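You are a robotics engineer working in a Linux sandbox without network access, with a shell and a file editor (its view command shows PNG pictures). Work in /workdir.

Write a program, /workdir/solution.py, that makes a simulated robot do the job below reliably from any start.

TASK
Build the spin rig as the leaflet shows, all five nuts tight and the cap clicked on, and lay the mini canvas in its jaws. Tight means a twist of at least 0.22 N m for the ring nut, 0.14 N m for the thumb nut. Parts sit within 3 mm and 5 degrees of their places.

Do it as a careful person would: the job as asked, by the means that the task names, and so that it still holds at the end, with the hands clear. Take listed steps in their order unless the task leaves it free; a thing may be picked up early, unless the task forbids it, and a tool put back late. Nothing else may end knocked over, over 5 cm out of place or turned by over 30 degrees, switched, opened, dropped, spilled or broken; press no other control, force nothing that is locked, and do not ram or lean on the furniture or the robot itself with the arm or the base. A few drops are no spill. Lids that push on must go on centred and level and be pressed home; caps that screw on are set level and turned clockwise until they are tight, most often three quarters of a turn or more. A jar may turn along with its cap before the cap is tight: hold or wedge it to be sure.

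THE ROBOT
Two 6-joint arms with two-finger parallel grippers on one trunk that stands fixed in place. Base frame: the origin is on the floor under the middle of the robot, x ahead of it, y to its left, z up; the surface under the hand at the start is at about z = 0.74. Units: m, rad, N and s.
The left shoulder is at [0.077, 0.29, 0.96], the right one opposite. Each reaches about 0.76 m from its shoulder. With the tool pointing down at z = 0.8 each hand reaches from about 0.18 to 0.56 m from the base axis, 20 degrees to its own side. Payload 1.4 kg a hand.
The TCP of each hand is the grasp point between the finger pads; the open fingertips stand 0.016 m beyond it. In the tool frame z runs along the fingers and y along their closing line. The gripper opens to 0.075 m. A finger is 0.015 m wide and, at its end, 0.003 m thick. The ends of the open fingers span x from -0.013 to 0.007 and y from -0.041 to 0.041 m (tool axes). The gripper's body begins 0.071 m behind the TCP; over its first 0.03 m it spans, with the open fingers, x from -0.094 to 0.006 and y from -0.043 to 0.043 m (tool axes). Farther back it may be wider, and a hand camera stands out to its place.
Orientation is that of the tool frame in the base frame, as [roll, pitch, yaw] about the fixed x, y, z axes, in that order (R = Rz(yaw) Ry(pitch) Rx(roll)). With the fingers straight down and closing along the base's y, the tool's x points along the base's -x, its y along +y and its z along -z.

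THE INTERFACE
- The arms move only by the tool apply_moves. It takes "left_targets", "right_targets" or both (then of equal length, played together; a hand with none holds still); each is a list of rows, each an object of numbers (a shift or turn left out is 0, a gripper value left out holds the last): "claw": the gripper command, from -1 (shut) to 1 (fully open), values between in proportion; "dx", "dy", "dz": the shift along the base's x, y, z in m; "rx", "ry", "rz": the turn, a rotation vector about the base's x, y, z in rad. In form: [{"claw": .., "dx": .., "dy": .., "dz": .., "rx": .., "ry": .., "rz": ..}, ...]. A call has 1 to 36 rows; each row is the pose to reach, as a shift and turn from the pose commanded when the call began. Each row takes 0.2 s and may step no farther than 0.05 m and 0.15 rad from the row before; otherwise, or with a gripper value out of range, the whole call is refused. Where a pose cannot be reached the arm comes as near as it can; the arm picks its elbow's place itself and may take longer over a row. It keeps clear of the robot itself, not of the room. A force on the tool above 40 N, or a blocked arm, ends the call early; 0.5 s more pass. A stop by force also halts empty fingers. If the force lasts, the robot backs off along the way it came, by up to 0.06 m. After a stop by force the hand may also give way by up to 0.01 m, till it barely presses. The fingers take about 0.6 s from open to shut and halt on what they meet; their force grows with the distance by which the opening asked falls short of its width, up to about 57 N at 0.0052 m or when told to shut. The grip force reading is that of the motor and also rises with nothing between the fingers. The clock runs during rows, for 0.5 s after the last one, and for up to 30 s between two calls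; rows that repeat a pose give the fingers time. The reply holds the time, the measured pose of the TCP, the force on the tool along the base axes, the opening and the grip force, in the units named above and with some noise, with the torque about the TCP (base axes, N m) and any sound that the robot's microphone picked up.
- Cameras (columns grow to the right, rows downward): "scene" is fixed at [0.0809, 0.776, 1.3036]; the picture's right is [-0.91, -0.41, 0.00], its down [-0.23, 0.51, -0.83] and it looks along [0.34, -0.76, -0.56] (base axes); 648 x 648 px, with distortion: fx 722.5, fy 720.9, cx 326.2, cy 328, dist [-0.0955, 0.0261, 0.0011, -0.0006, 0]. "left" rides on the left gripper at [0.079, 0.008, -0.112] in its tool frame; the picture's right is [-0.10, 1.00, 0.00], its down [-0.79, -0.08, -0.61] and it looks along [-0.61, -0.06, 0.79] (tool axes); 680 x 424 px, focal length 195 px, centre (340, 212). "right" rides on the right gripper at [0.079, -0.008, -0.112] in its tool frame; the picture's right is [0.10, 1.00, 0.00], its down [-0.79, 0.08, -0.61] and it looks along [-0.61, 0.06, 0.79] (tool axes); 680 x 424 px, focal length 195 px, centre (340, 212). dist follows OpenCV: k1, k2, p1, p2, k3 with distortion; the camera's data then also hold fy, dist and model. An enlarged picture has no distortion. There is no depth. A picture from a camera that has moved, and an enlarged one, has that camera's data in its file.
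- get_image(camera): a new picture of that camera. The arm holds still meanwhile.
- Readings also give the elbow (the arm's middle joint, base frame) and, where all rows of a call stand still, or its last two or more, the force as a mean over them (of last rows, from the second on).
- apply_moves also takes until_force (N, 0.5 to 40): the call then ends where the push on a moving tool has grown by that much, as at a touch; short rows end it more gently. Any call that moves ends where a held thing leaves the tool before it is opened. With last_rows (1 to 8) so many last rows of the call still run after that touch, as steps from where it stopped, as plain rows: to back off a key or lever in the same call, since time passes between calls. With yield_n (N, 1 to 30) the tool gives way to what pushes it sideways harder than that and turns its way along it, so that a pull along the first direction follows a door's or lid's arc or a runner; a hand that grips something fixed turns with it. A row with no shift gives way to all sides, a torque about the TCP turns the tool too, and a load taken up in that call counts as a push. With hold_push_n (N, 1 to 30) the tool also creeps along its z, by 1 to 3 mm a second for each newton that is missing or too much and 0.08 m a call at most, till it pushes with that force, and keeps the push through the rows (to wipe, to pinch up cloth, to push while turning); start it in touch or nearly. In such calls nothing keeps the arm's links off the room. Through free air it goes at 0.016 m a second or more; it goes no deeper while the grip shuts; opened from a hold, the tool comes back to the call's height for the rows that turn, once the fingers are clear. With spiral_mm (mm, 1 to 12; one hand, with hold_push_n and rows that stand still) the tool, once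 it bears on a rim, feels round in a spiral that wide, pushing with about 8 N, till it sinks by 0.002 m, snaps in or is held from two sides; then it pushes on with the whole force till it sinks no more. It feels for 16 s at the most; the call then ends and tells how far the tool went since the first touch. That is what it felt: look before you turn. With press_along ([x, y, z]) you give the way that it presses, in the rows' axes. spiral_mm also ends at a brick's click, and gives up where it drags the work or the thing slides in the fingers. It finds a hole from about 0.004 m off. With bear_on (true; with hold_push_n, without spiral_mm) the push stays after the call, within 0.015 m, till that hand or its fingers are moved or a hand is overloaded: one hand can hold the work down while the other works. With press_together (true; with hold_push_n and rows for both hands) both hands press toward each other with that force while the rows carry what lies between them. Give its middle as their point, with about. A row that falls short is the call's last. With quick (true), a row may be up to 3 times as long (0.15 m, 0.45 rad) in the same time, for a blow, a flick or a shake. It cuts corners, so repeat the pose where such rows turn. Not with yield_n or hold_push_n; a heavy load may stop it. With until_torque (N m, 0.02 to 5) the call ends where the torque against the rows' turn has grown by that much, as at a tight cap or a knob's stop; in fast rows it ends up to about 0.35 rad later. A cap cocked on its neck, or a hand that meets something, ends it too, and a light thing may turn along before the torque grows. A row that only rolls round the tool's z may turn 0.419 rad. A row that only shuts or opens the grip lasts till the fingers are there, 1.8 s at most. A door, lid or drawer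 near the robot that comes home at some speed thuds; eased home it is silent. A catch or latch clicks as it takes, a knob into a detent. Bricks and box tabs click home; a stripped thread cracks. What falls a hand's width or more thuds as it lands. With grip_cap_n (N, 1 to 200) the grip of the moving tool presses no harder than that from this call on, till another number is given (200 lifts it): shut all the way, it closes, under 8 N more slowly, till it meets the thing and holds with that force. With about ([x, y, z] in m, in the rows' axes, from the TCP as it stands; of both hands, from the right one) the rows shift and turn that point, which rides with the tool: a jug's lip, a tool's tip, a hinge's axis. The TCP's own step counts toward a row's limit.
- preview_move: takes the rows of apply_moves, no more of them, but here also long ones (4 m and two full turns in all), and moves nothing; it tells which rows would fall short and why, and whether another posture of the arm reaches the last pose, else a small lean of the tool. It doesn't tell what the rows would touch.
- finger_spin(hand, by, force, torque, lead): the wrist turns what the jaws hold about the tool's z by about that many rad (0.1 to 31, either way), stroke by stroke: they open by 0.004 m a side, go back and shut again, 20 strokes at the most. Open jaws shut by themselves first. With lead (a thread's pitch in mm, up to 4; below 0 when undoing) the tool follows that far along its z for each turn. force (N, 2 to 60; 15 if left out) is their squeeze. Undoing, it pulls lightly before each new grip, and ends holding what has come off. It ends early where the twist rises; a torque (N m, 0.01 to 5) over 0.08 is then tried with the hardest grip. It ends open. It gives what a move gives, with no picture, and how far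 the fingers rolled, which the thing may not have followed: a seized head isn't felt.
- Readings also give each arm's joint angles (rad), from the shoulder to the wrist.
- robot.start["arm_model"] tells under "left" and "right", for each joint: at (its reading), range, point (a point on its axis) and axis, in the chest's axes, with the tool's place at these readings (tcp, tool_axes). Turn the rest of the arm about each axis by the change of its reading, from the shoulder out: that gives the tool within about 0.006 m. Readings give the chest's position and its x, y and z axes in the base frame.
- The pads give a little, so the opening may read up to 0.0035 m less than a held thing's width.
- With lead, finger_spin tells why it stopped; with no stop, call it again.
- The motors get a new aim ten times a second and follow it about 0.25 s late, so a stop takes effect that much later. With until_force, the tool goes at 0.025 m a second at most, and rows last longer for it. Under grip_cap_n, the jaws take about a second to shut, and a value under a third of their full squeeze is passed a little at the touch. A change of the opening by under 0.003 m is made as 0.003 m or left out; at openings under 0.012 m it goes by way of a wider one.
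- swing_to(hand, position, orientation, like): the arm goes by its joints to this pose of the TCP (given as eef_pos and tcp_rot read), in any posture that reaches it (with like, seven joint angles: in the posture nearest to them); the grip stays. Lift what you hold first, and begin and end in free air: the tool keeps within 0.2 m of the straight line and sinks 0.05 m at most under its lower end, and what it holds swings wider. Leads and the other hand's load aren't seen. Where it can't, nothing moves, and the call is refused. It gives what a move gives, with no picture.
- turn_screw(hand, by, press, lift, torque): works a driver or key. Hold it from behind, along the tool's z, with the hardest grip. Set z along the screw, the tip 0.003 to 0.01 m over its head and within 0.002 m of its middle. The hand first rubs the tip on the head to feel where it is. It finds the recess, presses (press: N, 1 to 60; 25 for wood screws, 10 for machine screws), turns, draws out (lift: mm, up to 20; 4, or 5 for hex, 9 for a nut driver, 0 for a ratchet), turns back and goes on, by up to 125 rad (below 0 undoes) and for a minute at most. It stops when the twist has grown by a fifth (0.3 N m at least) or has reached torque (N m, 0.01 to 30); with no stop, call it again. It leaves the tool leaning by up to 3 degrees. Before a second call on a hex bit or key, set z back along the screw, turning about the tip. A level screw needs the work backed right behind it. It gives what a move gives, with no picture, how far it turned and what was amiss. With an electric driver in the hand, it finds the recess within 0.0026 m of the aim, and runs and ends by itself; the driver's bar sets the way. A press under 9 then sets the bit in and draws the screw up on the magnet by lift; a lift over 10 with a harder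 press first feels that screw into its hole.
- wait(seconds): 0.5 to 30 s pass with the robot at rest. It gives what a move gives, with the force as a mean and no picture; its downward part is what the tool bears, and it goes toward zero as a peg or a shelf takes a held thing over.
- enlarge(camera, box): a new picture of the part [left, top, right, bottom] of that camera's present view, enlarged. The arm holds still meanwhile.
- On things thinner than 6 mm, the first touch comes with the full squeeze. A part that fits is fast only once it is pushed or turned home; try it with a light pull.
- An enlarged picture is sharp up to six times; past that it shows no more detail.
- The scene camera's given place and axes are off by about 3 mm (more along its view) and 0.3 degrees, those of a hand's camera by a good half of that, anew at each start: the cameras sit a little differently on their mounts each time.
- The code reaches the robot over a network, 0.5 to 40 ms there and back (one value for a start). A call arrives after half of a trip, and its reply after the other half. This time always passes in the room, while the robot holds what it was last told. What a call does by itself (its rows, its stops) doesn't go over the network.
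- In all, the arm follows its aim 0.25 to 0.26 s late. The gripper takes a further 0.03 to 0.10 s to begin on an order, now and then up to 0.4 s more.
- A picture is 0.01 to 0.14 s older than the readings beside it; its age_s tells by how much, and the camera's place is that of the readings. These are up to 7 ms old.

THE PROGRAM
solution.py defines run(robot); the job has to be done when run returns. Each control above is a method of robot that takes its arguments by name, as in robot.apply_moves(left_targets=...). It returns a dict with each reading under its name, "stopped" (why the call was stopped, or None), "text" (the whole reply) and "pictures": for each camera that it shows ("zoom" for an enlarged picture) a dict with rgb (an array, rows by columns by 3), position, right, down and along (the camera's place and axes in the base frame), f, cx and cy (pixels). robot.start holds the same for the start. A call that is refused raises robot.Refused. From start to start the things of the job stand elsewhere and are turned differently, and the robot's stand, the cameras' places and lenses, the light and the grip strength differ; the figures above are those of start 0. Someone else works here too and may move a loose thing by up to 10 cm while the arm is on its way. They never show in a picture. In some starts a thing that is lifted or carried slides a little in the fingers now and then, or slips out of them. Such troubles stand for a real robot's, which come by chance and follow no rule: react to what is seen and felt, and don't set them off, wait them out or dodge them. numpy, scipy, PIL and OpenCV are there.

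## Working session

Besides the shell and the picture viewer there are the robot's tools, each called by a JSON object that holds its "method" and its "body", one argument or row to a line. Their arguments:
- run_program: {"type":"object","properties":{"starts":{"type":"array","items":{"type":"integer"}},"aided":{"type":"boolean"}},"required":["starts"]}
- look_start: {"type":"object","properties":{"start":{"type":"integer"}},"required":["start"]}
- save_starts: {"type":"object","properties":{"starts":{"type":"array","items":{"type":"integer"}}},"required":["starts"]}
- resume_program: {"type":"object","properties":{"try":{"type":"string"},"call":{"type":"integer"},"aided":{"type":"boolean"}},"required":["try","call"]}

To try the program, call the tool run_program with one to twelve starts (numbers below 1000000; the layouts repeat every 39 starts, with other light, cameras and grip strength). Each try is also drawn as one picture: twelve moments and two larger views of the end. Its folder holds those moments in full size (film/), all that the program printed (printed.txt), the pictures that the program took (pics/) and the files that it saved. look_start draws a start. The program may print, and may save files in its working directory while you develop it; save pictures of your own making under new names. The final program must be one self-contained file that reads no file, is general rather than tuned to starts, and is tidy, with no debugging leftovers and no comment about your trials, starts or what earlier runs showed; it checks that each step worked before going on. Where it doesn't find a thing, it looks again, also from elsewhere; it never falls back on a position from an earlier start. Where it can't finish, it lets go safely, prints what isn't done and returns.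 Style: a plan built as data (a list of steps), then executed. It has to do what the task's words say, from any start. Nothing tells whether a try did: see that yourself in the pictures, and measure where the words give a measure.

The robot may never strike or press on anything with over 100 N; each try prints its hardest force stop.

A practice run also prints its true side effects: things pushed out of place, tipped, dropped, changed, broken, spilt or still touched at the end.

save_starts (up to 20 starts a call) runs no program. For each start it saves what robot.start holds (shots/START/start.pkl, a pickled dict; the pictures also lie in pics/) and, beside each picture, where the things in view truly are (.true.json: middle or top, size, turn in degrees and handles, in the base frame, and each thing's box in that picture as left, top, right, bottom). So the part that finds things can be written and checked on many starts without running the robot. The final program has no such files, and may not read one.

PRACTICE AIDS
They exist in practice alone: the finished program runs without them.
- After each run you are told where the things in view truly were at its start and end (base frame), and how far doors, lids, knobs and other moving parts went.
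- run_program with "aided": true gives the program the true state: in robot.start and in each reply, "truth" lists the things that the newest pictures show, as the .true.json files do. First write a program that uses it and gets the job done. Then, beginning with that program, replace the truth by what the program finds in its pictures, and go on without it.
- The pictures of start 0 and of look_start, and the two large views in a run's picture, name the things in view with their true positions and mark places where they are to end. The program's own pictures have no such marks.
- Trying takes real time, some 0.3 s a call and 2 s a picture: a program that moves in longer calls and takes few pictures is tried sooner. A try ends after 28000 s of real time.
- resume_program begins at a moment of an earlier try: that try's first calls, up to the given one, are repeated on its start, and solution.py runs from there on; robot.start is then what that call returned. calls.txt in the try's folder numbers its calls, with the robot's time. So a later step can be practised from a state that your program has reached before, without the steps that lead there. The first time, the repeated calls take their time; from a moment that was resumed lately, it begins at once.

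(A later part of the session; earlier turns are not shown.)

{"method": "run_program", "body": {
  "starts": [195,196,197,198,199,200,201,203,207,210,214,216],
  "aided": false
}}

```text
start 195: the program ran to its end; ended at 1947 s after 1421 calls; force stops 0; side effects: none; picture: runs/065_start195/film.png
truly, at the start (base frame, m): round rig base middle [0.348, 0.043, 0.786], turned -86.0 degrees; bearing washer middle [0.2, -0.21, 0.754], turned 88.0 degrees; bearing washer middle [0.182, -0.314, 0.754], turned 91.0 degrees; ball cage middle [0.198, -0.262, 0.755], turned 88.0 degrees; splash sleeve middle [0.475, -0.167, 0.757], turned -113.0 degrees; bronze bush middle [0.322, -0.219, 0.759], turned -28.0 degrees; rig hub middle [0.364, -0.298, 0.76], turned -64.0 degrees; lower cross bar middle [0.298, 0.187, 0.753], turned -5.0 degrees; upper cross bar middle [0.357, 0.268, 0.753], turned 5.0 degrees; wide clamp washer middle [0.194, -0.368, 0.754], turned 88.0 degrees; canvas jaw middle [0.354, -0.099, 0.76], turned -158.0 degrees; canvas jaw middle [0.198, -0.091, 0.76], turned -177.0 degrees; canvas jaw middle [0.498, -0.043, 0.76], turned -104.0 degrees; canvas jaw middle [0.327, -0.42, 0.76], turned 8.0 degrees; mini canvas middle [0.57, 0.267, 0.795], turned -110.0 degrees; ring nut middle [0.478, -0.4, 0.746], turned 48.0 degrees
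truly, at the end (base frame, m): round rig base middle [0.348, 0.043, 0.786], turned -86.0 degrees; splash sleeve middle [0.348, 0.042, 0.768], turned -53.0 degrees; rig hub middle [0.348, 0.043, 0.805], turned -59.0 degrees; lower cross bar middle [0.347, 0.044, 0.807], turned -57.0 degrees; upper cross bar middle [0.347, 0.044, 0.807], turned -149.0 degrees; wide clamp washer middle [0.348, 0.044, 0.806], turned -41.0 degrees; canvas jaw middle [0.298, 0.121, 0.824], turned 126.0 degrees; canvas jaw middle [0.397, -0.034, 0.824], turned -56.0 degrees; canvas jaw middle [0.426, 0.092, 0.824], turned 33.0 degrees; canvas jaw middle [0.269, -0.004, 0.824], turned -146.0 degrees; mini canvas middle [0.348, 0.044, 0.841], turned -149.0 degrees; ring nut middle [0.348, 0.043, 0.814], turned 28.0 degrees; spindle cap middle [0.348, 0.043, 0.832], turned 97.0 degrees; thumb nut middle [0.251, -0.015, 0.815], turned -59.0 degrees; thumb nut middle [0.286, 0.139, 0.815], turned 155.0 degrees; thumb nut middle [0.409, -0.051, 0.815], turned 179.0 degrees
714 s: ring nut tight at 0.39 N m
1183 s: thumb nut tight at 0.29 N m
1409 s: thumb nut tight at 0.29 N m
1657 s: thumb nut tight at 0.34 N m
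1886 s: thumb nut tight at 0.28 N m
The spin rig is built and the canvas lies in its jaws.

start 196: the program ran to its end; ended at 1717 s after 1188 calls; force stops 0; side effects: none; picture: runs/065_start196/film.png
truly, at the start (base frame, m): round rig base middle [0.328, 0.177, 0.786], turned 98.0 degrees; bearing washer middle [0.278, -0.048, 0.754], turned 111.0 degrees; bearing washer middle [0.316, -0.143, 0.754], turned 112.0 degrees; ball cage middle [0.297, -0.097, 0.755], turned 105.0 degrees; splash sleeve middle [0.538, -0.116, 0.757], turned -134.0 degrees; bronze bush middle [0.573, -0.175, 0.759], turned 167.0 degrees; rig hub middle [0.399, -0.119, 0.76], turned 37.0 degrees; lower cross bar middle [0.277, 0.338, 0.753], turned -152.0 degrees; upper cross bar middle [0.243, 0.446, 0.753], turned 15.0 degrees; wide clamp washer middle [0.327, -0.198, 0.754], turned 105.0 degrees; canvas jaw middle [0.533, 0.097, 0.76], turned 116.0 degrees; canvas jaw middle [0.343, 0.028, 0.76], turned 32.0 degrees; canvas jaw middle [0.526, 0.008, 0.76], turned -160.0 degrees; canvas jaw middle [0.433, 0.026, 0.76], turned 149.0 degrees; mini canvas middle [0.496, 0.558, 0.795], turned -75.0 degrees; ring nut middle [0.483, 0.211, 0.746], turned -67.0 degrees
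truly, at the end (base frame, m): round rig base middle [0.328, 0.177, 0.786], turned 98.0 degrees; splash sleeve middle [0.329, 0.177, 0.768], turned -89.0 degrees; rig hub middle [0.329, 0.178, 0.805], turned -143.0 degrees; lower cross bar middle [0.328, 0.178, 0.807], turned -142.0 degrees; upper cross bar middle [0.328, 0.178, 0.807], turned 127.0 degrees; wide clamp washer middle [0.328, 0.178, 0.806], turned -132.0 degrees; canvas jaw middle [0.273, 0.252, 0.824], turned 130.0 degrees; canvas jaw middle [0.256, 0.12, 0.824], turned -142.0 degrees; canvas jaw middle [0.401, 0.234, 0.824], turned 40.0 degrees; canvas jaw middle [0.383, 0.104, 0.824], turned -50.0 degrees; mini canvas middle [0.328, 0.177, 0.841], turned -142.0 degrees; ring nut middle [0.329, 0.178, 0.814], turned 53.0 degrees; spindle cap middle [0.328, 0.177, 0.832], turned -109.0 degrees; thumb nut middle [0.26, 0.268, 0.815], turned 169.0 degrees; thumb nut middle [0.417, 0.248, 0.815], turned 18.0 degrees; thumb nut middle [0.24, 0.107, 0.815], turned -13.0 degrees
647 s: ring nut tight at 0.39 N m
662 s: click on (cap): the cap cannot be taken as it lies
1046 s: thumb nut tight at 0.30 N m
1248 s: thumb nut tight at 0.29 N m
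1426 s: thumb nut tight at 0.31 N m
1632 s: thumb nut tight at 0.30 N m
The spin rig is built and the canvas lies in its jaws.

start 197: the program ran to its end; ended at 2093 s after 1527 calls; force stops 0; side effects: none; picture: runs/065_start197/film.png
truly, at the start (base frame, m): round rig base middle [0.438, 0.123, 0.786], turned 3.0 degrees; bearing washer middle [0.362, -0.128, 0.754], turned 105.0 degrees; bearing washer middle [0.389, -0.231, 0.754], turned 105.0 degrees; ball cage middle [0.381, -0.176, 0.755], turned 114.0 degrees; splash sleeve middle [0.416, -0.064, 0.757], turned 102.0 degrees; bronze bush middle [0.491, -0.064, 0.759], turned 63.0 degrees; rig hub middle [0.49, -0.229, 0.76], turned 169.0 degrees; lower cross bar middle [0.379, 0.291, 0.753], turned 16.0 degrees; upper cross bar middle [0.316, 0.347, 0.753], turned 13.0 degrees; wide clamp washer middle [0.403, -0.282, 0.754], turned 105.0 degrees; canvas jaw middle [0.606, -0.084, 0.76], turned -168.0 degrees; canvas jaw middle [0.325, -0.032, 0.76], turned -43.0 degrees; canvas jaw middle [0.654, -0.157, 0.76], turned 101.0 degrees; canvas jaw middle [0.498, -0.017, 0.76], turned 18.0 degrees; mini canvas middle [0.584, 0.458, 0.795], turned -53.0 degrees; ring nut middle [0.662, -0.241, 0.746], turned 58.0 degrees
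truly, at the end (base frame, m): round rig base middle [0.403, 0.083, 0.786], turned 3.0 degrees; splash sleeve middle [0.403, 0.083, 0.768], turned 119.0 degrees; rig hub middle [0.403, 0.083, 0.805], turned -28.0 degrees; lower cross bar middle [0.403, 0.083, 0.807], turned 154.0 degrees; upper cross bar middle [0.403, 0.083, 0.807], turned 62.0 degrees; wide clamp washer middle [0.403, 0.083, 0.806], turned -87.0 degrees; canvas jaw middle [0.446, 0.165, 0.824], turned 64.0 degrees; canvas jaw middle [0.486, 0.042, 0.824], turned -23.0 degrees; canvas jaw middle [0.32, 0.124, 0.824], turned 155.0 degrees; canvas jaw middle [0.36, 0.002, 0.824], turned -114.0 degrees; mini canvas middle [0.403, 0.084, 0.841], turned -117.0 degrees; ring nut middle [0.403, 0.083, 0.814], turned -139.0 degrees; spindle cap middle [0.403, 0.083, 0.832], turned 26.0 degrees; thumb nut middle [0.351, -0.017, 0.815], turned 165.0 degrees; thumb nut middle [0.504, 0.033, 0.815], turned 136.0 degrees; thumb nut middle [0.455, 0.183, 0.815], turned -108.0 degrees
742 s: ring nut tight at 0.39 N m
1318 s: thumb nut tight at 0.29 N m
1535 s: screw on (thumb nut): the fingers did not get round the thumb nut
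1565 s: thumb nut tight at 0.29 N m
1792 s: thumb nut tight at 0.30 N m
2029 s: thumb nut tight at 0.29 N m
The spin rig is built and the canvas lies in its jaws.

start 198: the program ran to its end; ended at 779 s after 566 calls; force stops 0; side effects: none; picture: runs/065_start198/film.png
truly, at the start (base frame, m): round rig base middle [0.354, 0.129, 0.786], turned 96.0 degrees; bearing washer middle [0.271, -0.084, 0.754], turned 102.0 degrees; bearing washer middle [0.293, -0.188, 0.754], turned 102.0 degrees; ball cage middle [0.269, -0.133, 0.754], turned 106.0 degrees; splash sleeve middle [0.514, 0.035, 0.757], turned 30.0 degrees; bronze bush middle [0.451, -0.044, 0.759], turned 99.0 degrees; rig hub middle [0.511, -0.216, 0.76], turned 16.0 degrees; lower cross bar middle [0.29, 0.318, 0.753], turned 11.0 degrees; upper cross bar middle [0.271, 0.378, 0.753], turned 12.0 degrees; wide clamp washer middle [0.304, -0.24, 0.754], turned 102.0 degrees; canvas jaw middle [0.529, -0.034, 0.76], turned 34.0 degrees; canvas jaw middle [0.373, -0.074, 0.76], turned -14.0 degrees; canvas jaw middle [0.489, 0.168, 0.76], turned 157.0 degrees; canvas jaw middle [0.527, -0.101, 0.76], turned 12.0 degrees; mini canvas middle [0.387, 0.502, 0.795], turned -63.0 degrees; ring nut middle [0.417, -0.223, 0.746], turned -129.0 degrees
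truly, at the end (base frame, m): round rig base middle [0.354, 0.129, 0.786], turned 96.0 degrees; splash sleeve middle [0.355, 0.129, 0.768], turned 30.0 degrees; bronze bush middle [0.354, 0.129, 0.805], turned 118.0 degrees; rig hub middle [0.354, 0.128, 0.805], turned 61.0 degrees; lower cross bar middle [0.354, 0.129, 0.807], turned -119.0 degrees; upper cross bar middle [0.354, 0.129, 0.807], turned -29.0 degrees; wide clamp washer middle [0.304, -0.24, 0.754], turned 102.0 degrees; canvas jaw middle [0.529, -0.034, 0.76], turned 34.0 degrees; canvas jaw middle [0.373, -0.074, 0.76], turned -14.0 degrees; canvas jaw middle [0.489, 0.168, 0.76], turned 157.0 degrees; canvas jaw middle [0.527, -0.101, 0.76], turned 12.0 degrees; mini canvas middle [0.387, 0.502, 0.795], turned -63.0 degrees; ring nut middle [0.417, -0.223, 0.746], turned -129.0 degrees; spindle cap middle [0.457, -0.094, 0.745], turned -136.0 degrees; thumb nut middle [0.475, 0.247, 0.745], turned 70.0 degrees; thumb nut middle [0.238, -0.004, 0.745], turned 90.0 degrees
224 s: slip on (ball cage): the fingers did not get round the ball cage
284 s: slip on (bearing washer): the bearing washer is not between the fingers as it should be
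303 s: slip on (bearing washer): the fingers did not get round the bearing washer
656 s: slip on (wide washer): the wide washer is not between the fingers as it should be
676 s: slip on (wide washer): the wide washer is not between the fingers as it should be
692 s: slip on (wide washer): the wide washer is not between the fingers as it should be
708 s: slip on (wide washer): the wide washer is not between the fingers as it should be
722 s: slip on (wide washer): the wide washer is not between the fingers as it should be
736 s: slip on (wide washer): the wide washer is not between the fingers as it should be
751 s: slip on (wide washer): the wide washer is not between the fingers as it should be
766 s: slip on (wide washer): the wide washer is not between the fingers as it should be
Not done: slip on (wide washer); screw on (ring nut); click on (cap); slip on (jaw); slip on (jaw); slip on (jaw); slip on (jaw); screw on (thumb nut); screw on (thumb nut); screw on (thumb nut); screw on (thumb nut); lay in (canvas)

start 199: the program ran to its end; ended at 2065 s after 1531 calls; force stops 0; side effects: none; picture: runs/065_start199/film.png
truly, at the start (base frame, m): round rig base middle [0.411, -0.052, 0.786], turned 15.0 degrees; bearing washer middle [0.382, -0.279, 0.754], turned 105.0 degrees; bearing washer middle [0.399, -0.378, 0.754], turned 103.0 degrees; ball cage middle [0.386, -0.331, 0.755], turned 100.0 degrees; splash sleeve middle [0.581, 0.027, 0.757], turned 53.0 degrees; bronze bush middle [0.651, -0.416, 0.759], turned -170.0 degrees; rig hub middle [0.543, -0.416, 0.76], turned -95.0 degrees; lower cross bar middle [0.371, 0.261, 0.753], turned -173.0 degrees; upper cross bar middle [0.363, 0.158, 0.753], turned 11.0 degrees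; wide clamp washer middle [0.409, -0.432, 0.754], turned 103.0 degrees; canvas jaw middle [0.487, -0.237, 0.76], turned 91.0 degrees; canvas jaw middle [0.493, -0.322, 0.76], turned 146.0 degrees; canvas jaw middle [0.496, -0.149, 0.76], turned 19.0 degrees; canvas jaw middle [0.557, -0.242, 0.76], turned -34.0 degrees; mini canvas middle [0.615, 0.288, 0.795], turned -69.0 degrees; ring nut middle [0.619, -0.137, 0.746], turned 101.0 degrees
truly, at the end (base frame, m): round rig base middle [0.412, -0.052, 0.786], turned 15.0 degrees; splash sleeve middle [0.411, -0.052, 0.768], turned 38.0 degrees; rig hub middle [0.411, -0.051, 0.806], turned 161.0 degrees; lower cross bar middle [0.411, -0.051, 0.807], turned -17.0 degrees; upper cross bar middle [0.411, -0.051, 0.807], turned 71.0 degrees; wide clamp washer middle [0.411, -0.051, 0.806], turned -30.0 degrees; canvas jaw middle [0.323, -0.023, 0.824], turned 166.0 degrees; canvas jaw middle [0.441, 0.037, 0.824], turned 73.0 degrees; canvas jaw middle [0.381, -0.138, 0.824], turned -105.0 degrees; canvas jaw middle [0.499, -0.078, 0.824], turned -21.0 degrees; mini canvas middle [0.411, -0.051, 0.841], turned -107.0 degrees; ring nut middle [0.411, -0.051, 0.814], turned -27.0 degrees; spindle cap middle [0.412, -0.052, 0.832], turned -103.0 degrees; thumb nut middle [0.519, -0.085, 0.815], turned 114.0 degrees; thumb nut middle [0.374, -0.158, 0.815], turned -31.0 degrees; thumb nut middle [0.303, -0.017, 0.815], turned -100.0 degrees
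430 s: slip on (lower bar): the lower bar was not where it had been
735 s: ring nut tight at 0.38 N m
1171 s: thumb nut tight at 0.28 N m
1442 s: thumb nut tight at 0.29 N m
1685 s: thumb nut tight at 0.28 N m
1974 s: thumb nut tight at 0.26 N m
The spin rig is built and the canvas lies in its jaws.

start 200: the program ran to its end; ended at 1954 s after 1395 calls; force stops 0; side effects: none; picture: runs/065_start200/film.png
truly, at the start (base frame, m): round rig base middle [0.451, -0.124, 0.786], turned -106.0 degrees; bearing washer middle [0.227, -0.21, 0.754], turned 80.0 degrees; bearing washer middle [0.204, -0.312, 0.754], turned 68.0 degrees; ball cage middle [0.218, -0.262, 0.755], turned 80.0 degrees; splash sleeve middle [0.299, -0.246, 0.757], turned -115.0 degrees; bronze bush middle [0.545, -0.424, 0.759], turned 49.0 degrees; rig hub middle [0.333, -0.34, 0.76], turned -95.0 degrees; lower cross bar middle [0.438, 0.151, 0.753], turned -8.0 degrees; upper cross bar middle [0.415, 0.243, 0.753], turned -11.0 degrees; wide clamp washer middle [0.199, -0.366, 0.754], turned 80.0 degrees; canvas jaw middle [0.384, -0.241, 0.76], turned 16.0 degrees; canvas jaw middle [0.433, -0.351, 0.76], turned 2.0 degrees; canvas jaw middle [0.47, -0.439, 0.76], turned -10.0 degrees; canvas jaw middle [0.341, -0.433, 0.76], turned 77.0 degrees; mini canvas middle [0.624, 0.224, 0.795], turned -84.0 degrees; ring nut middle [0.297, -0.003, 0.746], turned 112.0 degrees
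truly, at the end (base frame, m): round rig base middle [0.451, -0.124, 0.786], turned -106.0 degrees; splash sleeve middle [0.451, -0.123, 0.768], turned -9.0 degrees; rig hub middle [0.452, -0.124, 0.805], turned -142.0 degrees; lower cross bar middle [0.451, -0.124, 0.807], turned -140.0 degrees; upper cross bar middle [0.452, -0.124, 0.807], turned -52.0 degrees; wide clamp washer middle [0.451, -0.123, 0.806], turned -15.0 degrees; canvas jaw middle [0.38, -0.182, 0.824], turned -139.0 degrees; canvas jaw middle [0.523, -0.066, 0.824], turned 40.0 degrees; canvas jaw middle [0.508, -0.196, 0.824], turned -51.0 degrees; canvas jaw middle [0.395, -0.051, 0.824], turned 127.0 degrees; mini canvas middle [0.452, -0.124, 0.841], turned -141.0 degrees; ring nut middle [0.452, -0.124, 0.814], turned 129.0 degrees; spindle cap middle [0.451, -0.124, 0.832], turned -139.0 degrees; thumb nut middle [0.539, -0.052, 0.815], turned -80.0 degrees; thumb nut middle [0.521, -0.213, 0.815], turned 110.0 degrees; thumb nut middle [0.382, -0.035, 0.815], turned 106.0 degrees
690 s: ring nut tight at 0.37 N m
1175 s: thumb nut tight at 0.29 N m
1351 s: thumb nut tight at 0.32 N m
1610 s: thumb nut tight at 0.28 N m
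1869 s: thumb nut tight at 0.28 N m
The spin rig is built and the canvas lies in its jaws.

start 201: the program ran to its end; ended at 2006 s after 1477 calls; force stops 0; side effects: none; picture: runs/065_start201/film.png
truly, at the start (base frame, m): round rig base middle [0.288, 0.151, 0.786], turned -165.0 degrees; bearing washer middle [0.236, -0.055, 0.753], turned 108.0 degrees; bearing washer middle [0.253, -0.164, 0.754], turned 99.0 degrees; ball cage middle [0.239, -0.109, 0.754], turned 101.0 degrees; splash sleeve middle [0.347, 0.014, 0.757], turned -102.0 degrees; bronze bush middle [0.407, 0.143, 0.759], turned -108.0 degrees; rig hub middle [0.35, -0.094, 0.76], turned 118.0 degrees; lower cross bar middle [0.246, 0.341, 0.753], turned 9.0 degrees; upper cross bar middle [0.281, 0.402, 0.753], turned -170.0 degrees; wide clamp washer middle [0.275, -0.217, 0.754], turned 101.0 degrees; canvas jaw middle [0.478, 0.255, 0.76], turned 138.0 degrees; canvas jaw middle [0.525, -0.063, 0.76], turned 9.0 degrees; canvas jaw middle [0.438, -0.012, 0.76], turned 69.0 degrees; canvas jaw middle [0.555, -0.189, 0.76], turned 20.0 degrees; mini canvas middle [0.479, 0.518, 0.795], turned -42.0 degrees; ring nut middle [0.438, -0.085, 0.746], turned -54.0 degrees
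truly, at the end (base frame, m): round rig base middle [0.31, 0.168, 0.786], turned -164.0 degrees; splash sleeve middle [0.31, 0.168, 0.768], turned -86.0 degrees; rig hub middle [0.31, 0.168, 0.806], turned -3.0 degrees; lower cross bar middle [0.31, 0.168, 0.807], turned 176.0 degrees; upper cross bar middle [0.31, 0.168, 0.807], turned 84.0 degrees; wide clamp washer middle [0.31, 0.168, 0.806], turned -4.0 degrees; canvas jaw middle [0.319, 0.26, 0.824], turned 84.0 degrees; canvas jaw middle [0.218, 0.176, 0.824], turned 179.0 degrees; canvas jaw middle [0.402, 0.161, 0.824], turned -2.0 degrees; canvas jaw middle [0.3, 0.076, 0.824], turned -92.0 degrees; mini canvas middle [0.31, 0.168, 0.841], turned -95.0 degrees; ring nut middle [0.31, 0.168, 0.814], turned -164.0 degrees; spindle cap middle [0.31, 0.168, 0.832], turned -125.0 degrees; thumb nut middle [0.299, 0.056, 0.815], turned 101.0 degrees; thumb nut middle [0.422, 0.159, 0.815], turned 136.0 degrees; thumb nut middle [0.197, 0.177, 0.815], turned 157.0 degrees
678 s: ring nut tight at 0.33 N m
1098 s: thumb nut tight at 0.28 N m
1321 s: thumb nut tight at 0.28 N m
1536 s: thumb nut tight at 0.27 N m
1645 s: screw on (thumb nut): the thumb nut does not go down onto its seat
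1714 s: screw on (thumb nut): the left arm was stopped on its way
1919 s: thumb nut tight at 0.29 N m
The spin rig is built and the canvas lies in its jaws.

start 203: the program ran to its end; ended at 1279 s after 971 calls; force stops 1, the hardest at 40 N; side effects: none; picture: runs/065_start203/film.png
truly, at the start (base frame, m): round rig base middle [0.413, 0.105, 0.786], turned 95.0 degrees; bearing washer middle [0.309, -0.11, 0.754], turned 109.0 degrees; bearing washer middle [0.329, -0.209, 0.754], turned 100.0 degrees; ball cage middle [0.319, -0.159, 0.755], turned 96.0 degrees; splash sleeve middle [0.504, -0.241, 0.757], turned -124.0 degrees; bronze bush middle [0.428, -0.193, 0.759], turned -14.0 degrees; rig hub middle [0.538, -0.049, 0.76], turned 113.0 degrees; lower cross bar middle [0.331, 0.297, 0.753], turned 12.0 degrees; upper cross bar middle [0.402, 0.365, 0.753], turned 9.0 degrees; wide clamp washer middle [0.337, -0.264, 0.754], turned 98.0 degrees; canvas jaw middle [0.296, 0.045, 0.76], turned -100.0 degrees; canvas jaw middle [0.531, -0.135, 0.76], turned 63.0 degrees; canvas jaw middle [0.617, -0.203, 0.76], turned -123.0 degrees; canvas jaw middle [0.448, -0.084, 0.76], turned -32.0 degrees; mini canvas middle [0.607, 0.452, 0.795], turned -101.0 degrees; ring nut middle [0.546, 0.178, 0.746], turned -53.0 degrees
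truly, at the end (base frame, m): round rig base middle [0.468, 0.029, 0.786], turned 97.0 degrees; splash sleeve middle [0.467, 0.029, 0.768], turned -71.0 degrees; rig hub middle [0.467, 0.03, 0.806], turned 147.0 degrees; lower cross bar middle [0.387, 0.197, 0.753], turned 0.0 degrees; upper cross bar middle [0.402, 0.365, 0.753], turned 9.0 degrees; wide clamp washer middle [0.337, -0.264, 0.754], turned 98.0 degrees; canvas jaw middle [0.296, 0.045, 0.76], turned -100.0 degrees; canvas jaw middle [0.531, -0.135, 0.76], turned 63.0 degrees; canvas jaw middle [0.617, -0.203, 0.76], turned -123.0 degrees; canvas jaw middle [0.448, -0.084, 0.76], turned -32.0 degrees; mini canvas middle [0.607, 0.452, 0.795], turned -101.0 degrees; ring nut middle [0.546, 0.178, 0.746], turned -53.0 degrees; spindle cap middle [0.542, 0.078, 0.745], turned -122.0 degrees; thumb nut middle [0.331, 0.233, 0.745], turned 161.0 degrees; thumb nut middle [0.379, 0.475, 0.745], turned -20.0 degrees; thumb nut middle [0.475, 0.252, 0.745], turned 47.0 degrees
532 s: slip on (lower bar): the lower bar does not go down onto its seat
626 s: slip on (lower bar): the lower bar does not go down onto its seat
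738 s: slip on (lower bar): the lower bar does not go down onto its seat
832 s: slip on (lower bar): the lower bar does not go down onto its seat
955 s: slip on (lower bar): the lower bar does not go down onto its seat
1026 s: slip on (lower bar): the left arm was stopped on its way
1159 s: slip on (lower bar): the lower bar does not go down onto its seat
1257 s: slip on (lower bar): the lower bar does not go down onto its seat
Not done: slip on (lower bar); slip on (upper bar); slip on (wide washer); screw on (ring nut); click on (cap); slip on (jaw); slip on (jaw); slip on (jaw); slip on (jaw); screw on (thumb nut); screw on (thumb nut); screw on (thumb nut); screw on (thumb nut); lay in (canvas)

start 207: the program ran to its end; ended at 2883 s after 1896 calls; force stops 0; side effects: none; picture: runs/065_start207/film.png
truly, at the start (base frame, m): round rig base middle [0.385, 0.05, 0.786], turned -25.0 degrees; bearing washer middle [0.312, -0.193, 0.754], turned 92.0 degrees; bearing washer middle [0.308, -0.303, 0.754], turned 91.0 degrees; ball cage middle [0.306, -0.253, 0.755], turned 94.0 degrees; splash sleeve middle [0.669, -0.339, 0.757], turned -109.0 degrees; bronze bush middle [0.584, -0.28, 0.759], turned -125.0 degrees; rig hub middle [0.46, -0.301, 0.76], turned -72.0 degrees; lower cross bar middle [0.368, 0.206, 0.753], turned 1.0 degrees; upper cross bar middle [0.379, 0.262, 0.753], turned 5.0 degrees; wide clamp washer middle [0.314, -0.359, 0.754], turned 94.0 degrees; canvas jaw middle [0.556, -0.024, 0.76], turned 59.0 degrees; canvas jaw middle [0.59, -0.199, 0.76], turned -137.0 degrees; canvas jaw middle [0.396, -0.134, 0.76], turned -163.0 degrees; mini canvas middle [0.629, 0.302, 0.795], turned -70.0 degrees; ring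 nut middle [0.508, -0.21, 0.746], turned 164.0 degrees; spindle cap middle [0.379, -0.216, 0.745], turned 179.0 degrees
truly, at the end (base frame, m): round rig base middle [0.385, 0.05, 0.786], turned -25.0 degrees; splash sleeve middle [0.385, 0.05, 0.768], turned -49.0 degrees; rig hub middle [0.385, 0.05, 0.806], turned 117.0 degrees; lower cross bar middle [0.384, 0.05, 0.807], turned 118.0 degrees; upper cross bar middle [0.384, 0.05, 0.807], turned 29.0 degrees; wide clamp washer middle [0.385, 0.05, 0.806], turned 50.0 degrees; canvas jaw middle [0.303, 0.005, 0.824], turned -151.0 degrees; canvas jaw middle [0.426, -0.032, 0.824], turned -59.0 degrees; canvas jaw middle [0.465, 0.095, 0.824], turned 29.0 degrees; mini canvas middle [0.63, 0.304, 0.795], turned -68.0 degrees; ring nut middle [0.385, 0.05, 0.814], turned -73.0 degrees; spindle cap middle [0.385, 0.05, 0.832], turned -46.0 degrees; thumb nut middle [0.483, 0.105, 0.815], turned -47.0 degrees; thumb nut middle [0.285, -0.005, 0.815], turned -22.0 degrees; thumb nut middle [0.436, -0.05, 0.815], turned -37.0 degrees
256 s: slip on (bush): the bush slipped out of the fingers
537 s: slip on (upper bar): the upper bar slipped out of the fingers
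565 s: slip on (upper bar): the upper bar was not where it had been
830 s: ring nut tight at 0.36 N m
1248 s: thumb nut tight at 0.29 N m
1456 s: thumb nut tight at 0.31 N m
1664 s: thumb nut tight at 0.31 N m
1898 s: thumb nut tight at 0.29 N m
1898 s: lay in (canvas): the canvas cannot be brought to its seat
1898 s: lay in (canvas): the canvas cannot be brought to its seat
1898 s: lay in (canvas): the canvas cannot be brought to its seat
2150 s: lay in (canvas): the canvas cannot be brought to its seat
2322 s: lay in (canvas): the canvas cannot be brought to its seat
2644 s: lay in (canvas): the canvas was not where it had been
2872 s: lay in (canvas): the canvas was not where it had been
2872 s: lay in (canvas): the canvas cannot be brought to its seat
Not done: lay in (canvas)

start 210: the program ran to its end; ended at 1882 s after 1324 calls; force stops 0; side effects: none; picture: runs/065_start210/film.png
truly, at the start (base frame, m): round rig base middle [0.426, 0.119, 0.786], turned 99.0 degrees; bearing washer middle [0.363, -0.119, 0.754], turned 93.0 degrees; bearing washer middle [0.375, -0.218, 0.754], turned 98.0 degrees; ball cage middle [0.358, -0.171, 0.755], turned 103.0 degrees; splash sleeve middle [0.467, 0.001, 0.757], turned 3.0 degrees; bronze bush middle [0.456, -0.139, 0.759], turned 56.0 degrees; rig hub middle [0.529, -0.195, 0.76], turned -117.0 degrees; lower cross bar middle [0.406, 0.282, 0.753], turned -175.0 degrees; upper cross bar middle [0.397, 0.345, 0.753], turned 8.0 degrees; wide clamp washer middle [0.383, -0.271, 0.754], turned 98.0 degrees; canvas jaw middle [0.589, 0.265, 0.76], turned -124.0 degrees; canvas jaw middle [0.331, -0.026, 0.76], turned -62.0 degrees; canvas jaw middle [0.658, -0.215, 0.76], turned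 7.0 degrees; canvas jaw middle [0.532, -0.073, 0.76], turned -46.0 degrees; mini canvas middle [0.659, 0.419, 0.795], turned -65.0 degrees; ring nut middle [0.579, 0.115, 0.746], turned 139.0 degrees
truly, at the end (base frame, m): round rig base middle [0.426, 0.119, 0.786], turned 99.0 degrees; splash sleeve middle [0.426, 0.12, 0.768], turned 31.0 degrees; rig hub middle [0.426, 0.12, 0.806], turned -103.0 degrees; lower cross bar middle [0.426, 0.12, 0.807], turned 78.0 degrees; upper cross bar middle [0.426, 0.12, 0.807], turned -12.0 degrees; wide clamp washer middle [0.426, 0.12, 0.806], turned 102.0 degrees; canvas jaw middle [0.445, 0.21, 0.824], turned 82.0 degrees; canvas jaw middle [0.336, 0.14, 0.824], turned 167.0 degrees; canvas jaw middle [0.516, 0.1, 0.824], turned -9.0 degrees; canvas jaw middle [0.407, 0.03, 0.824], turned -98.0 degrees; mini canvas middle [0.426, 0.12, 0.841], turned -102.0 degrees; ring nut middle [0.426, 0.12, 0.814], turned 130.0 degrees; spindle cap middle [0.426, 0.119, 0.832], turned -126.0 degrees; thumb nut middle [0.403, 0.009, 0.815], turned -58.0 degrees; thumb nut middle [0.449, 0.23, 0.815], turned 156.0 degrees; thumb nut middle [0.315, 0.144, 0.815], turned 33.0 degrees
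714 s: ring nut tight at 0.40 N m
1177 s: thumb nut tight at 0.28 N m
1388 s: thumb nut tight at 0.29 N m
1598 s: thumb nut tight at 0.34 N m
1814 s: thumb nut tight at 0.30 N m
The spin rig is built and the canvas lies in its jaws.

start 214: the program ran to its end; ended at 2055 s after 1482 calls; force stops 0; side effects: none; picture: runs/065_start214/film.png
truly, at the start (base frame, m): round rig base middle [0.368, -0.051, 0.786], turned -21.0 degrees; bearing washer middle [0.31, -0.194, 0.752], turned 95.0 degrees; bearing washer middle [0.322, -0.309, 0.754], turned 88.0 degrees; ball cage middle [0.318, -0.256, 0.755], turned 85.0 degrees; splash sleeve middle [0.469, 0.099, 0.757], turned -169.0 degrees; bronze bush middle [0.567, -0.358, 0.759], turned -83.0 degrees; rig hub middle [0.599, -0.278, 0.76], turned -90.0 degrees; lower cross bar middle [0.385, 0.19, 0.753], turned 0.0 degrees; upper cross bar middle [0.39, 0.253, 0.753], turned 2.0 degrees; wide clamp washer middle [0.325, -0.362, 0.754], turned 92.0 degrees; canvas jaw middle [0.657, -0.355, 0.76], turned -170.0 degrees; canvas jaw middle [0.592, -0.077, 0.76], turned -126.0 degrees; canvas jaw middle [0.528, -0.205, 0.76], turned -172.0 degrees; canvas jaw middle [0.449, -0.335, 0.76], turned 90.0 degrees; mini canvas middle [0.66, 0.33, 0.795], turned -50.0 degrees; ring nut middle [0.417, -0.226, 0.746], turned -18.0 degrees
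truly, at the end (base frame, m): round rig base middle [0.368, -0.051, 0.786], turned -21.0 degrees; splash sleeve middle [0.369, -0.051, 0.768], turned 177.0 degrees; rig hub middle [0.368, -0.051, 0.806], turned 145.0 degrees; lower cross bar middle [0.367, -0.051, 0.807], turned 146.0 degrees; upper cross bar middle [0.367, -0.051, 0.807], turned 55.0 degrees; wide clamp washer middle [0.368, -0.051, 0.806], turned -4.0 degrees; canvas jaw middle [0.314, -0.126, 0.824], turned -124.0 degrees; canvas jaw middle [0.444, -0.102, 0.824], turned -30.0 degrees; canvas jaw middle [0.291, 0.001, 0.824], turned 150.0 degrees; canvas jaw middle [0.421, 0.025, 0.824], turned 56.0 degrees; mini canvas middle [0.367, -0.051, 0.841], turned -124.0 degrees; ring nut middle [0.368, -0.051, 0.814], turned -170.0 degrees; spindle cap middle [0.368, -0.051, 0.832], turned -131.0 degrees; thumb nut middle [0.273, 0.012, 0.815], turned -99.0 degrees; thumb nut middle [0.433, 0.042, 0.815], turned 109.0 degrees; thumb nut middle [0.461, -0.113, 0.815], turned -79.0 degrees
747 s: ring nut tight at 0.37 N m
1245 s: thumb nut tight at 0.29 N m
1460 s: thumb nut tight at 0.28 N m
1669 s: thumb nut tight at 0.30 N m
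1984 s: thumb nut tight at 0.28 N m
The spin rig is built and the canvas lies in its jaws.

start 216: the program ran to its end; ended at 2761 s after 2174 calls; force stops 0; side effects: none; picture: runs/065_start216/film.png
truly, at the start (base frame, m): round rig base middle [0.374, -0.003, 0.786], turned 93.0 degrees; bearing washer middle [0.291, -0.199, 0.753], turned 91.0 degrees; bearing washer middle [0.275, -0.308, 0.754], turned 92.0 degrees; ball cage middle [0.285, -0.254, 0.754], turned 94.0 degrees; splash sleeve middle [0.39, -0.145, 0.757], turned -91.0 degrees; bronze bush middle [0.34, -0.13, 0.759], turned -176.0 degrees; rig hub middle [0.39, -0.25, 0.76], turned 154.0 degrees; lower cross bar middle [0.35, 0.153, 0.753], turned 0.0 degrees; upper cross bar middle [0.396, 0.234, 0.753], turned 0.0 degrees; wide clamp washer middle [0.28, -0.366, 0.754], turned 96.0 degrees; canvas jaw middle [0.53, -0.283, 0.76], turned 21.0 degrees; canvas jaw middle [0.61, -0.363, 0.76], turned -74.0 degrees; canvas jaw middle [0.528, -0.08, 0.76], turned 53.0 degrees; canvas jaw middle [0.509, -0.159, 0.76], turned 167.0 degrees; mini canvas middle [0.64, 0.3, 0.795], turned -80.0 degrees; ring nut middle [0.25, 0.046, 0.746], turned 116.0 degrees
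truly, at the end (base frame, m): round rig base middle [0.374, -0.003, 0.786], turned 93.0 degrees; splash sleeve middle [0.373, -0.003, 0.768], turned -18.0 degrees; rig hub middle [0.374, -0.003, 0.805], turned 46.0 degrees; lower cross bar middle [0.375, -0.002, 0.807], turned -132.0 degrees; upper cross bar middle [0.375, -0.002, 0.807], turned 139.0 degrees; wide clamp washer middle [0.375, -0.003, 0.806], turned 36.0 degrees; canvas jaw middle [0.312, -0.071, 0.824], turned -131.0 degrees; canvas jaw middle [0.305, 0.058, 0.824], turned 138.0 degrees; canvas jaw middle [0.444, -0.063, 0.824], turned -41.0 degrees; canvas jaw middle [0.438, 0.066, 0.824], turned 48.0 degrees; mini canvas middle [0.374, -0.002, 0.841], turned -132.0 degrees; ring nut middle [0.374, -0.003, 0.814], turned -54.0 degrees; spindle cap middle [0.374, -0.003, 0.832], turned -14.0 degrees; thumb nut middle [0.451, 0.081, 0.815], turned -138.0 degrees; thumb nut middle [0.289, 0.072, 0.815], turned -172.0 degrees; thumb nut middle [0.46, -0.077, 0.815], turned 11.0 degrees
771 s: ring nut tight at 0.38 N m
1386 s: screw on (thumb nut): the thumb nut does not come down
1458 s: thumb nut tight at 0.23 N m
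1801 s: thumb nut tight at 0.26 N m
2230 s: thumb nut tight at 0.26 N m
2399 s: screw on (thumb nut): the thumb nut has gone down beside its seat
2704 s: thumb nut tight at 0.30 N m
The spin rig is built and the canvas lies in its jaws.
```

```bash
cd /workdir; cp solution.py solution_065.py; for s in 198 203 207 196; do ls -l --time-style=full-iso runs/065_start$s/printed.txt runs/065_start$s/film.png | cut -c30-; done; ls runs/065_start198; ls runs/065_start198/pics | tail -32 | grep png | tr '\n' ' '; tail -22 runs/065_start198/calls.txt | cut -c1-200; cat $(ls runs/065_start198/pics/*.json | tail -1) | tr -d ' \n' | cut -c1-500
```

```text
905 1970-01-01 00:00:00.000000000 +0000 runs/065_start198/film.png
195 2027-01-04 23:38:22.265362858 +0000 runs/065_start198/printed.txt
996 1970-01-01 00:00:00.000000000 +0000 runs/065_start203/film.png
854 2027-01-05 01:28:27.321678621 +0000 runs/065_start203/printed.txt
252 1970-01-01 00:00:00.000000000 +0000 runs/065_start207/film.png
920 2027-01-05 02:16:56.405817694 +0000 runs/065_start207/printed.txt
187 1970-01-01 00:00:00.000000000 +0000 runs/065_start196/film.png
291 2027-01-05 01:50:08.746075545 +0000 runs/065_start196/printed.txt
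calls.txt
film
film.png
pics
printed.txt
solution.py
562_left.png 563_zoom.png 565_zoom.png 567_zoom.png 573_left.png 574_zoom.png 577_zoom.png 579_zoom.png 586_left.png 587_zoom.png 590_zoom.png 592_zoom.png 598_left.png 599_zoom.png 602_zoom.png 604_zoom.png 545 746.1 s apply_moves
546 747.6 s apply_moves
547 747.7 s enlarge
548 749.5 s apply_moves
549 749.5 s enlarge
550 751.2 s apply_moves
551 752.2 s apply_moves
552 754.1 s apply_moves
553 757.7 s apply_moves
554 759.0 s apply_moves
555 759.0 s get_image
556 759.1 s enlarge
557 760.7 s apply_moves
558 762.2 s apply_moves
559 762.2 s enlarge
560 764.0 s apply_moves
561 764.0 s enlarge
562 765.8 s apply_moves
563 766.7 s apply_moves
564 768.6 s apply_moves
565 776.4 s apply_moves
566 778.7 s apply_moves
{"position":[0.256,-0.1103,0.7942],"right":[0.961,0.2747,0.0293],"down":[0.0036,-0.1181,0.993],"along":[0.2762,-0.9543,-0.1146],"f":661.8,"cx":340.0,"cy":291.7,"age_s":0.028}
```

```bash
cd /workdir; cat > dev/mont.py <<'E'
import sys,glob,os,cv2,numpy as np
d='/workdir/runs/'+sys.argv[1];fs=sorted(glob.glob(d+'/pics/*.png'),key=lambda f:int(os.path.basename(f).split('_')[0]))
sel=[fs[int(a)] if a[0]=='-' else next(f for f in fs if int(os.path.basename(f).split('_')[0])>=int(a)) for a in sys.argv[3:]];ims=[]
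for f in sel:
    im=cv2.resize(cv2.imread(f),(510,318),interpolation=cv2.INTER_AREA);cv2.putText(im,os.path.basename(f),(5,20),0,.6,(0,255,0),2);ims.append(im)
ims+=[ims[0]*0]*(-len(ims)%3);cv2.imwrite('/workdir/out/%s.png'%sys.argv[2],np.vstack([np.hstack(ims[i:i+3]) for i in range(0,len(ims),3)]))
E
python dev/mont.py 065_start198 a -6 -5 -4 -3 -2 -1
```

```text
(no output)
```

View /workdir/out/a.png

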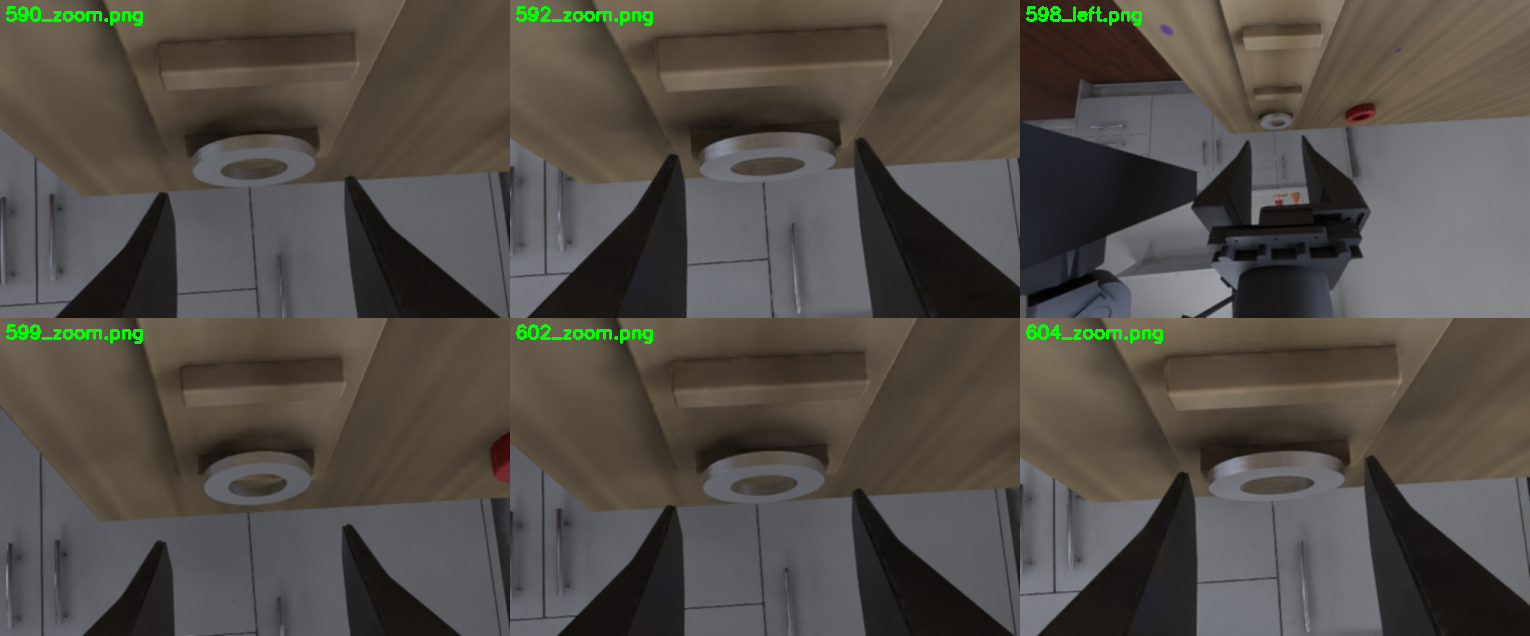

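```bash
cd /workdir; grep -n -i "rib" src/g_parts.py | cut -c1-200; grep -n "FINGERTIP =\|FINGER_GAP\b.*=" src/*.py | head -3; cat src/o_rotor.py | sed -n 1,66p; awk '$3=="s" && ($2>385 && $2<470) && ($4=="enlarge"||$4=="get_image"){printf "%s:%s:%s ",$1,$2,substr($4,1,1)}' runs/065_start203/calls.txt; echo; ls runs/065_start203/pics | grep png | sort -n | awk -F_ '$1>290 && $1<400' | tr '\n' ' '; python dev/mont.py 065_start203 a 300 312 324 336 348 360 400 -30 -10
```

```text
30:RIBS = np.array([-79.5, -26.5, 26.5, 79.5])
35:    for x in RIBS:
61:    def on_rib(self, frame):
66:        if self.on_rib(frame):
74:ON_RIB = ((0, 0, 12), (0, 25, 4))
78:WASHER = Kind('bearing washer', 2, ring_shape(16, 4.4, 5), 'grey', usual=ON_RIB, fallen=[FLAT])
79:CAGE = Kind('ball cage', 1, Shape().drum(16, 1, 5).circle(4.4, 5).circle(4.4, 1).drum(3, 0, 1, rims='none', sides=False), 'yellow', usual=ON_RIB, fallen=[FLAT])
85:WIDE_WASHER = Kind('wide washer', 1, ring_shape(20, 11, 4), 'grey', usual=ON_RIB, fallen=[FLAT])
src/d_robot.py:11:FINGERTIP = np.array([(-5, 0, 16), (5.5, 0, 16)]) * MM
src/j_move.py:4:FINGER_GAP = 0.006
# ---------------------------------------------------------------- turning the rotor

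NOTCH = 15 * DEG
ROLL_STEP, QUICK_ROLL_STEP = 0.13, 0.4
NECK_CRANKS = pinches(21.2, 22, 0, range(0, 360, 30), 20, pitches=(0, 20))
BAR_CRANKS = [grasp for x in (-42, 42) for grasp in pinches(30, 2, x, (0, 180), 20, pitches=(0, -20, 20))]


def free_turns(world):
    """The turns, in whole notches and the least first, through which the rotor can go without touching anything."""
    parts, axis = world.rotor(), world.one(HUB).frame()
    solids = [(thing.shape, thing.frame(), 0.0) for thing in world.things if thing.known and not thing.fitted and not thing.parent] + TRUNK
    turns = [0.0]
    for sign in (-1, 1):
        angles = sign * np.arange(1, 37) * NOTCH / 3
        moves = np.array([axis @ upright(0, 0, 0, angle) @ inverse(axis) for angle in angles])
        free = room([Mover(part.shape, moves @ part.frame(), 0.008, 0.0) for part in parts], solids, False) > 0.003
        turns += list(angles[np.logical_and.accumulate(free)][2::3])
    return sorted(turns, key=abs)


def turning_cost(angle):
    return 0.7 + 0.1 * abs(angle) if angle else 0


def roll(arm, axis, angle, drift=np.zeros(6), **options):
    """Turns the hand, as far as its joints allow, about the z axis of a frame that drifts meanwhile. Tells whether nothing stopped it."""
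    start, shares = inverse(axis) @ arm.frame(), eased(int(1.25 * abs(angle) / (QUICK_ROLL_STEP if options.get('quick') else ROLL_STEP)) + 2)
    path = arm.joints_for(np.array([nudged(axis, share * drift) @ upright(0, 0, 0, share * angle) @ start for share in shares]))
    within = np.logical_and.accumulate(arm.leeway(path) >= min(0.015, arm.leeway(path[0])))
    return arm.follow(path[within], **options)


def best_crank(world, angle):
    """The best grasp for turning the rotor so far, in the axes of the part that is taken, and that part."""
    hub, bars = world.one(HUB), [part for part in world.rotor() if part.kind in BARS]
    options, grasps = [], BAR_CRANKS if bars else NECK_CRANKS
    for arm, part in itertools.product(world.arms, bars or [hub]):
        costs = np.zeros(len(grasps))
        for share in np.linspace(0, 1, int(abs(angle) / (2 * NOTCH)) + 2):
            with hub.turned(share * angle):
                costs = np.maximum(costs, rate_grasps(arm, part.frame()[None], grasps, obstacles(world, arm), STANDOFF)[:, 0])
        options += [(Choice(cost + grasp.cost, arm, grasp), part) for cost, grasp in zip(costs, grasps)]
    return min(options, key=lambda option: option[0].cost)


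def turn_rotor(world, angle):
    """Takes the rotor near its middle and turns it, in two goes if one is too much for the arms."""
    hub, ((cost, arm, grasp, _), part) = world.one(HUB), best_crank(world, angle)
    LOG('turn rotor %.0f' % (angle / DEG), arm.side, cost)
    if cost > BEARABLE_COST and abs(angle) > 2.5 * NOTCH:
        turn_rotor(world, angle / 2)
        return turn_rotor(world, angle / 2)
    if cost == np.inf:
        raise NoRoom('the rotor cannot be turned')
    stand_before(world, arm, part, grasp)
    grip(world, arm, part, grasp)
    before = arm.frame()
    done = roll(arm, hub.frame(), angle)
    hub.local = hub.local @ upright(0, 0, 0, yaw_of(arm.frame() @ inverse(before)))
    world.settle_rotor()
    checked(arm, done)
    let_go(arm)
    inspect(world, arm, hub)
    if part is hub:
        scan_rotor(world, arm)
252:387.9:e 254:390.4:e 259:400.9:e 262:404.6:e 263:405.8:e 267:426.2:g 268:426.5:e 271:429.5:e 273:431.4:e 275:432.6:e 278:436.1:e 281:442.4:g 282:442.5:e 284:444.2:e 286:445.6:e 288:446.9:e 290:448.2:e 292:450.0:e 294:451.9:e 296:453.4:e 298:455.9:e 302:463.9:e 304:465.7:e 307:469.2:e 
293_zoom.png 294_zoom.png 299_left.png 300_zoom.png 303_zoom.png 305_zoom.png 307_zoom.png 310_zoom.png 314_left.png 315_zoom.png 317_zoom.png 319_zoom.png 321_zoom.png 323_zoom.png 325_zoom.png 327_zoom.png 329_zoom.png 331_zoom.png 335_zoom.png 338_zoom.png 341_zoom.png 344_zoom.png 347_zoom.png 350_zoom.png 352_zoom.png 355_zoom.png 359_zoom.png 362_zoom.png 365_zoom.png 368_zoom.png 370_zoom.png 372_zoom.png 375_zoom.png 378_zoom.png 382_zoom.png 385_zoom.png 388_zoom.png 390_zoom.png 392_zoom.png 395_zoom.png 398_left.png 399_zoom.png 
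```

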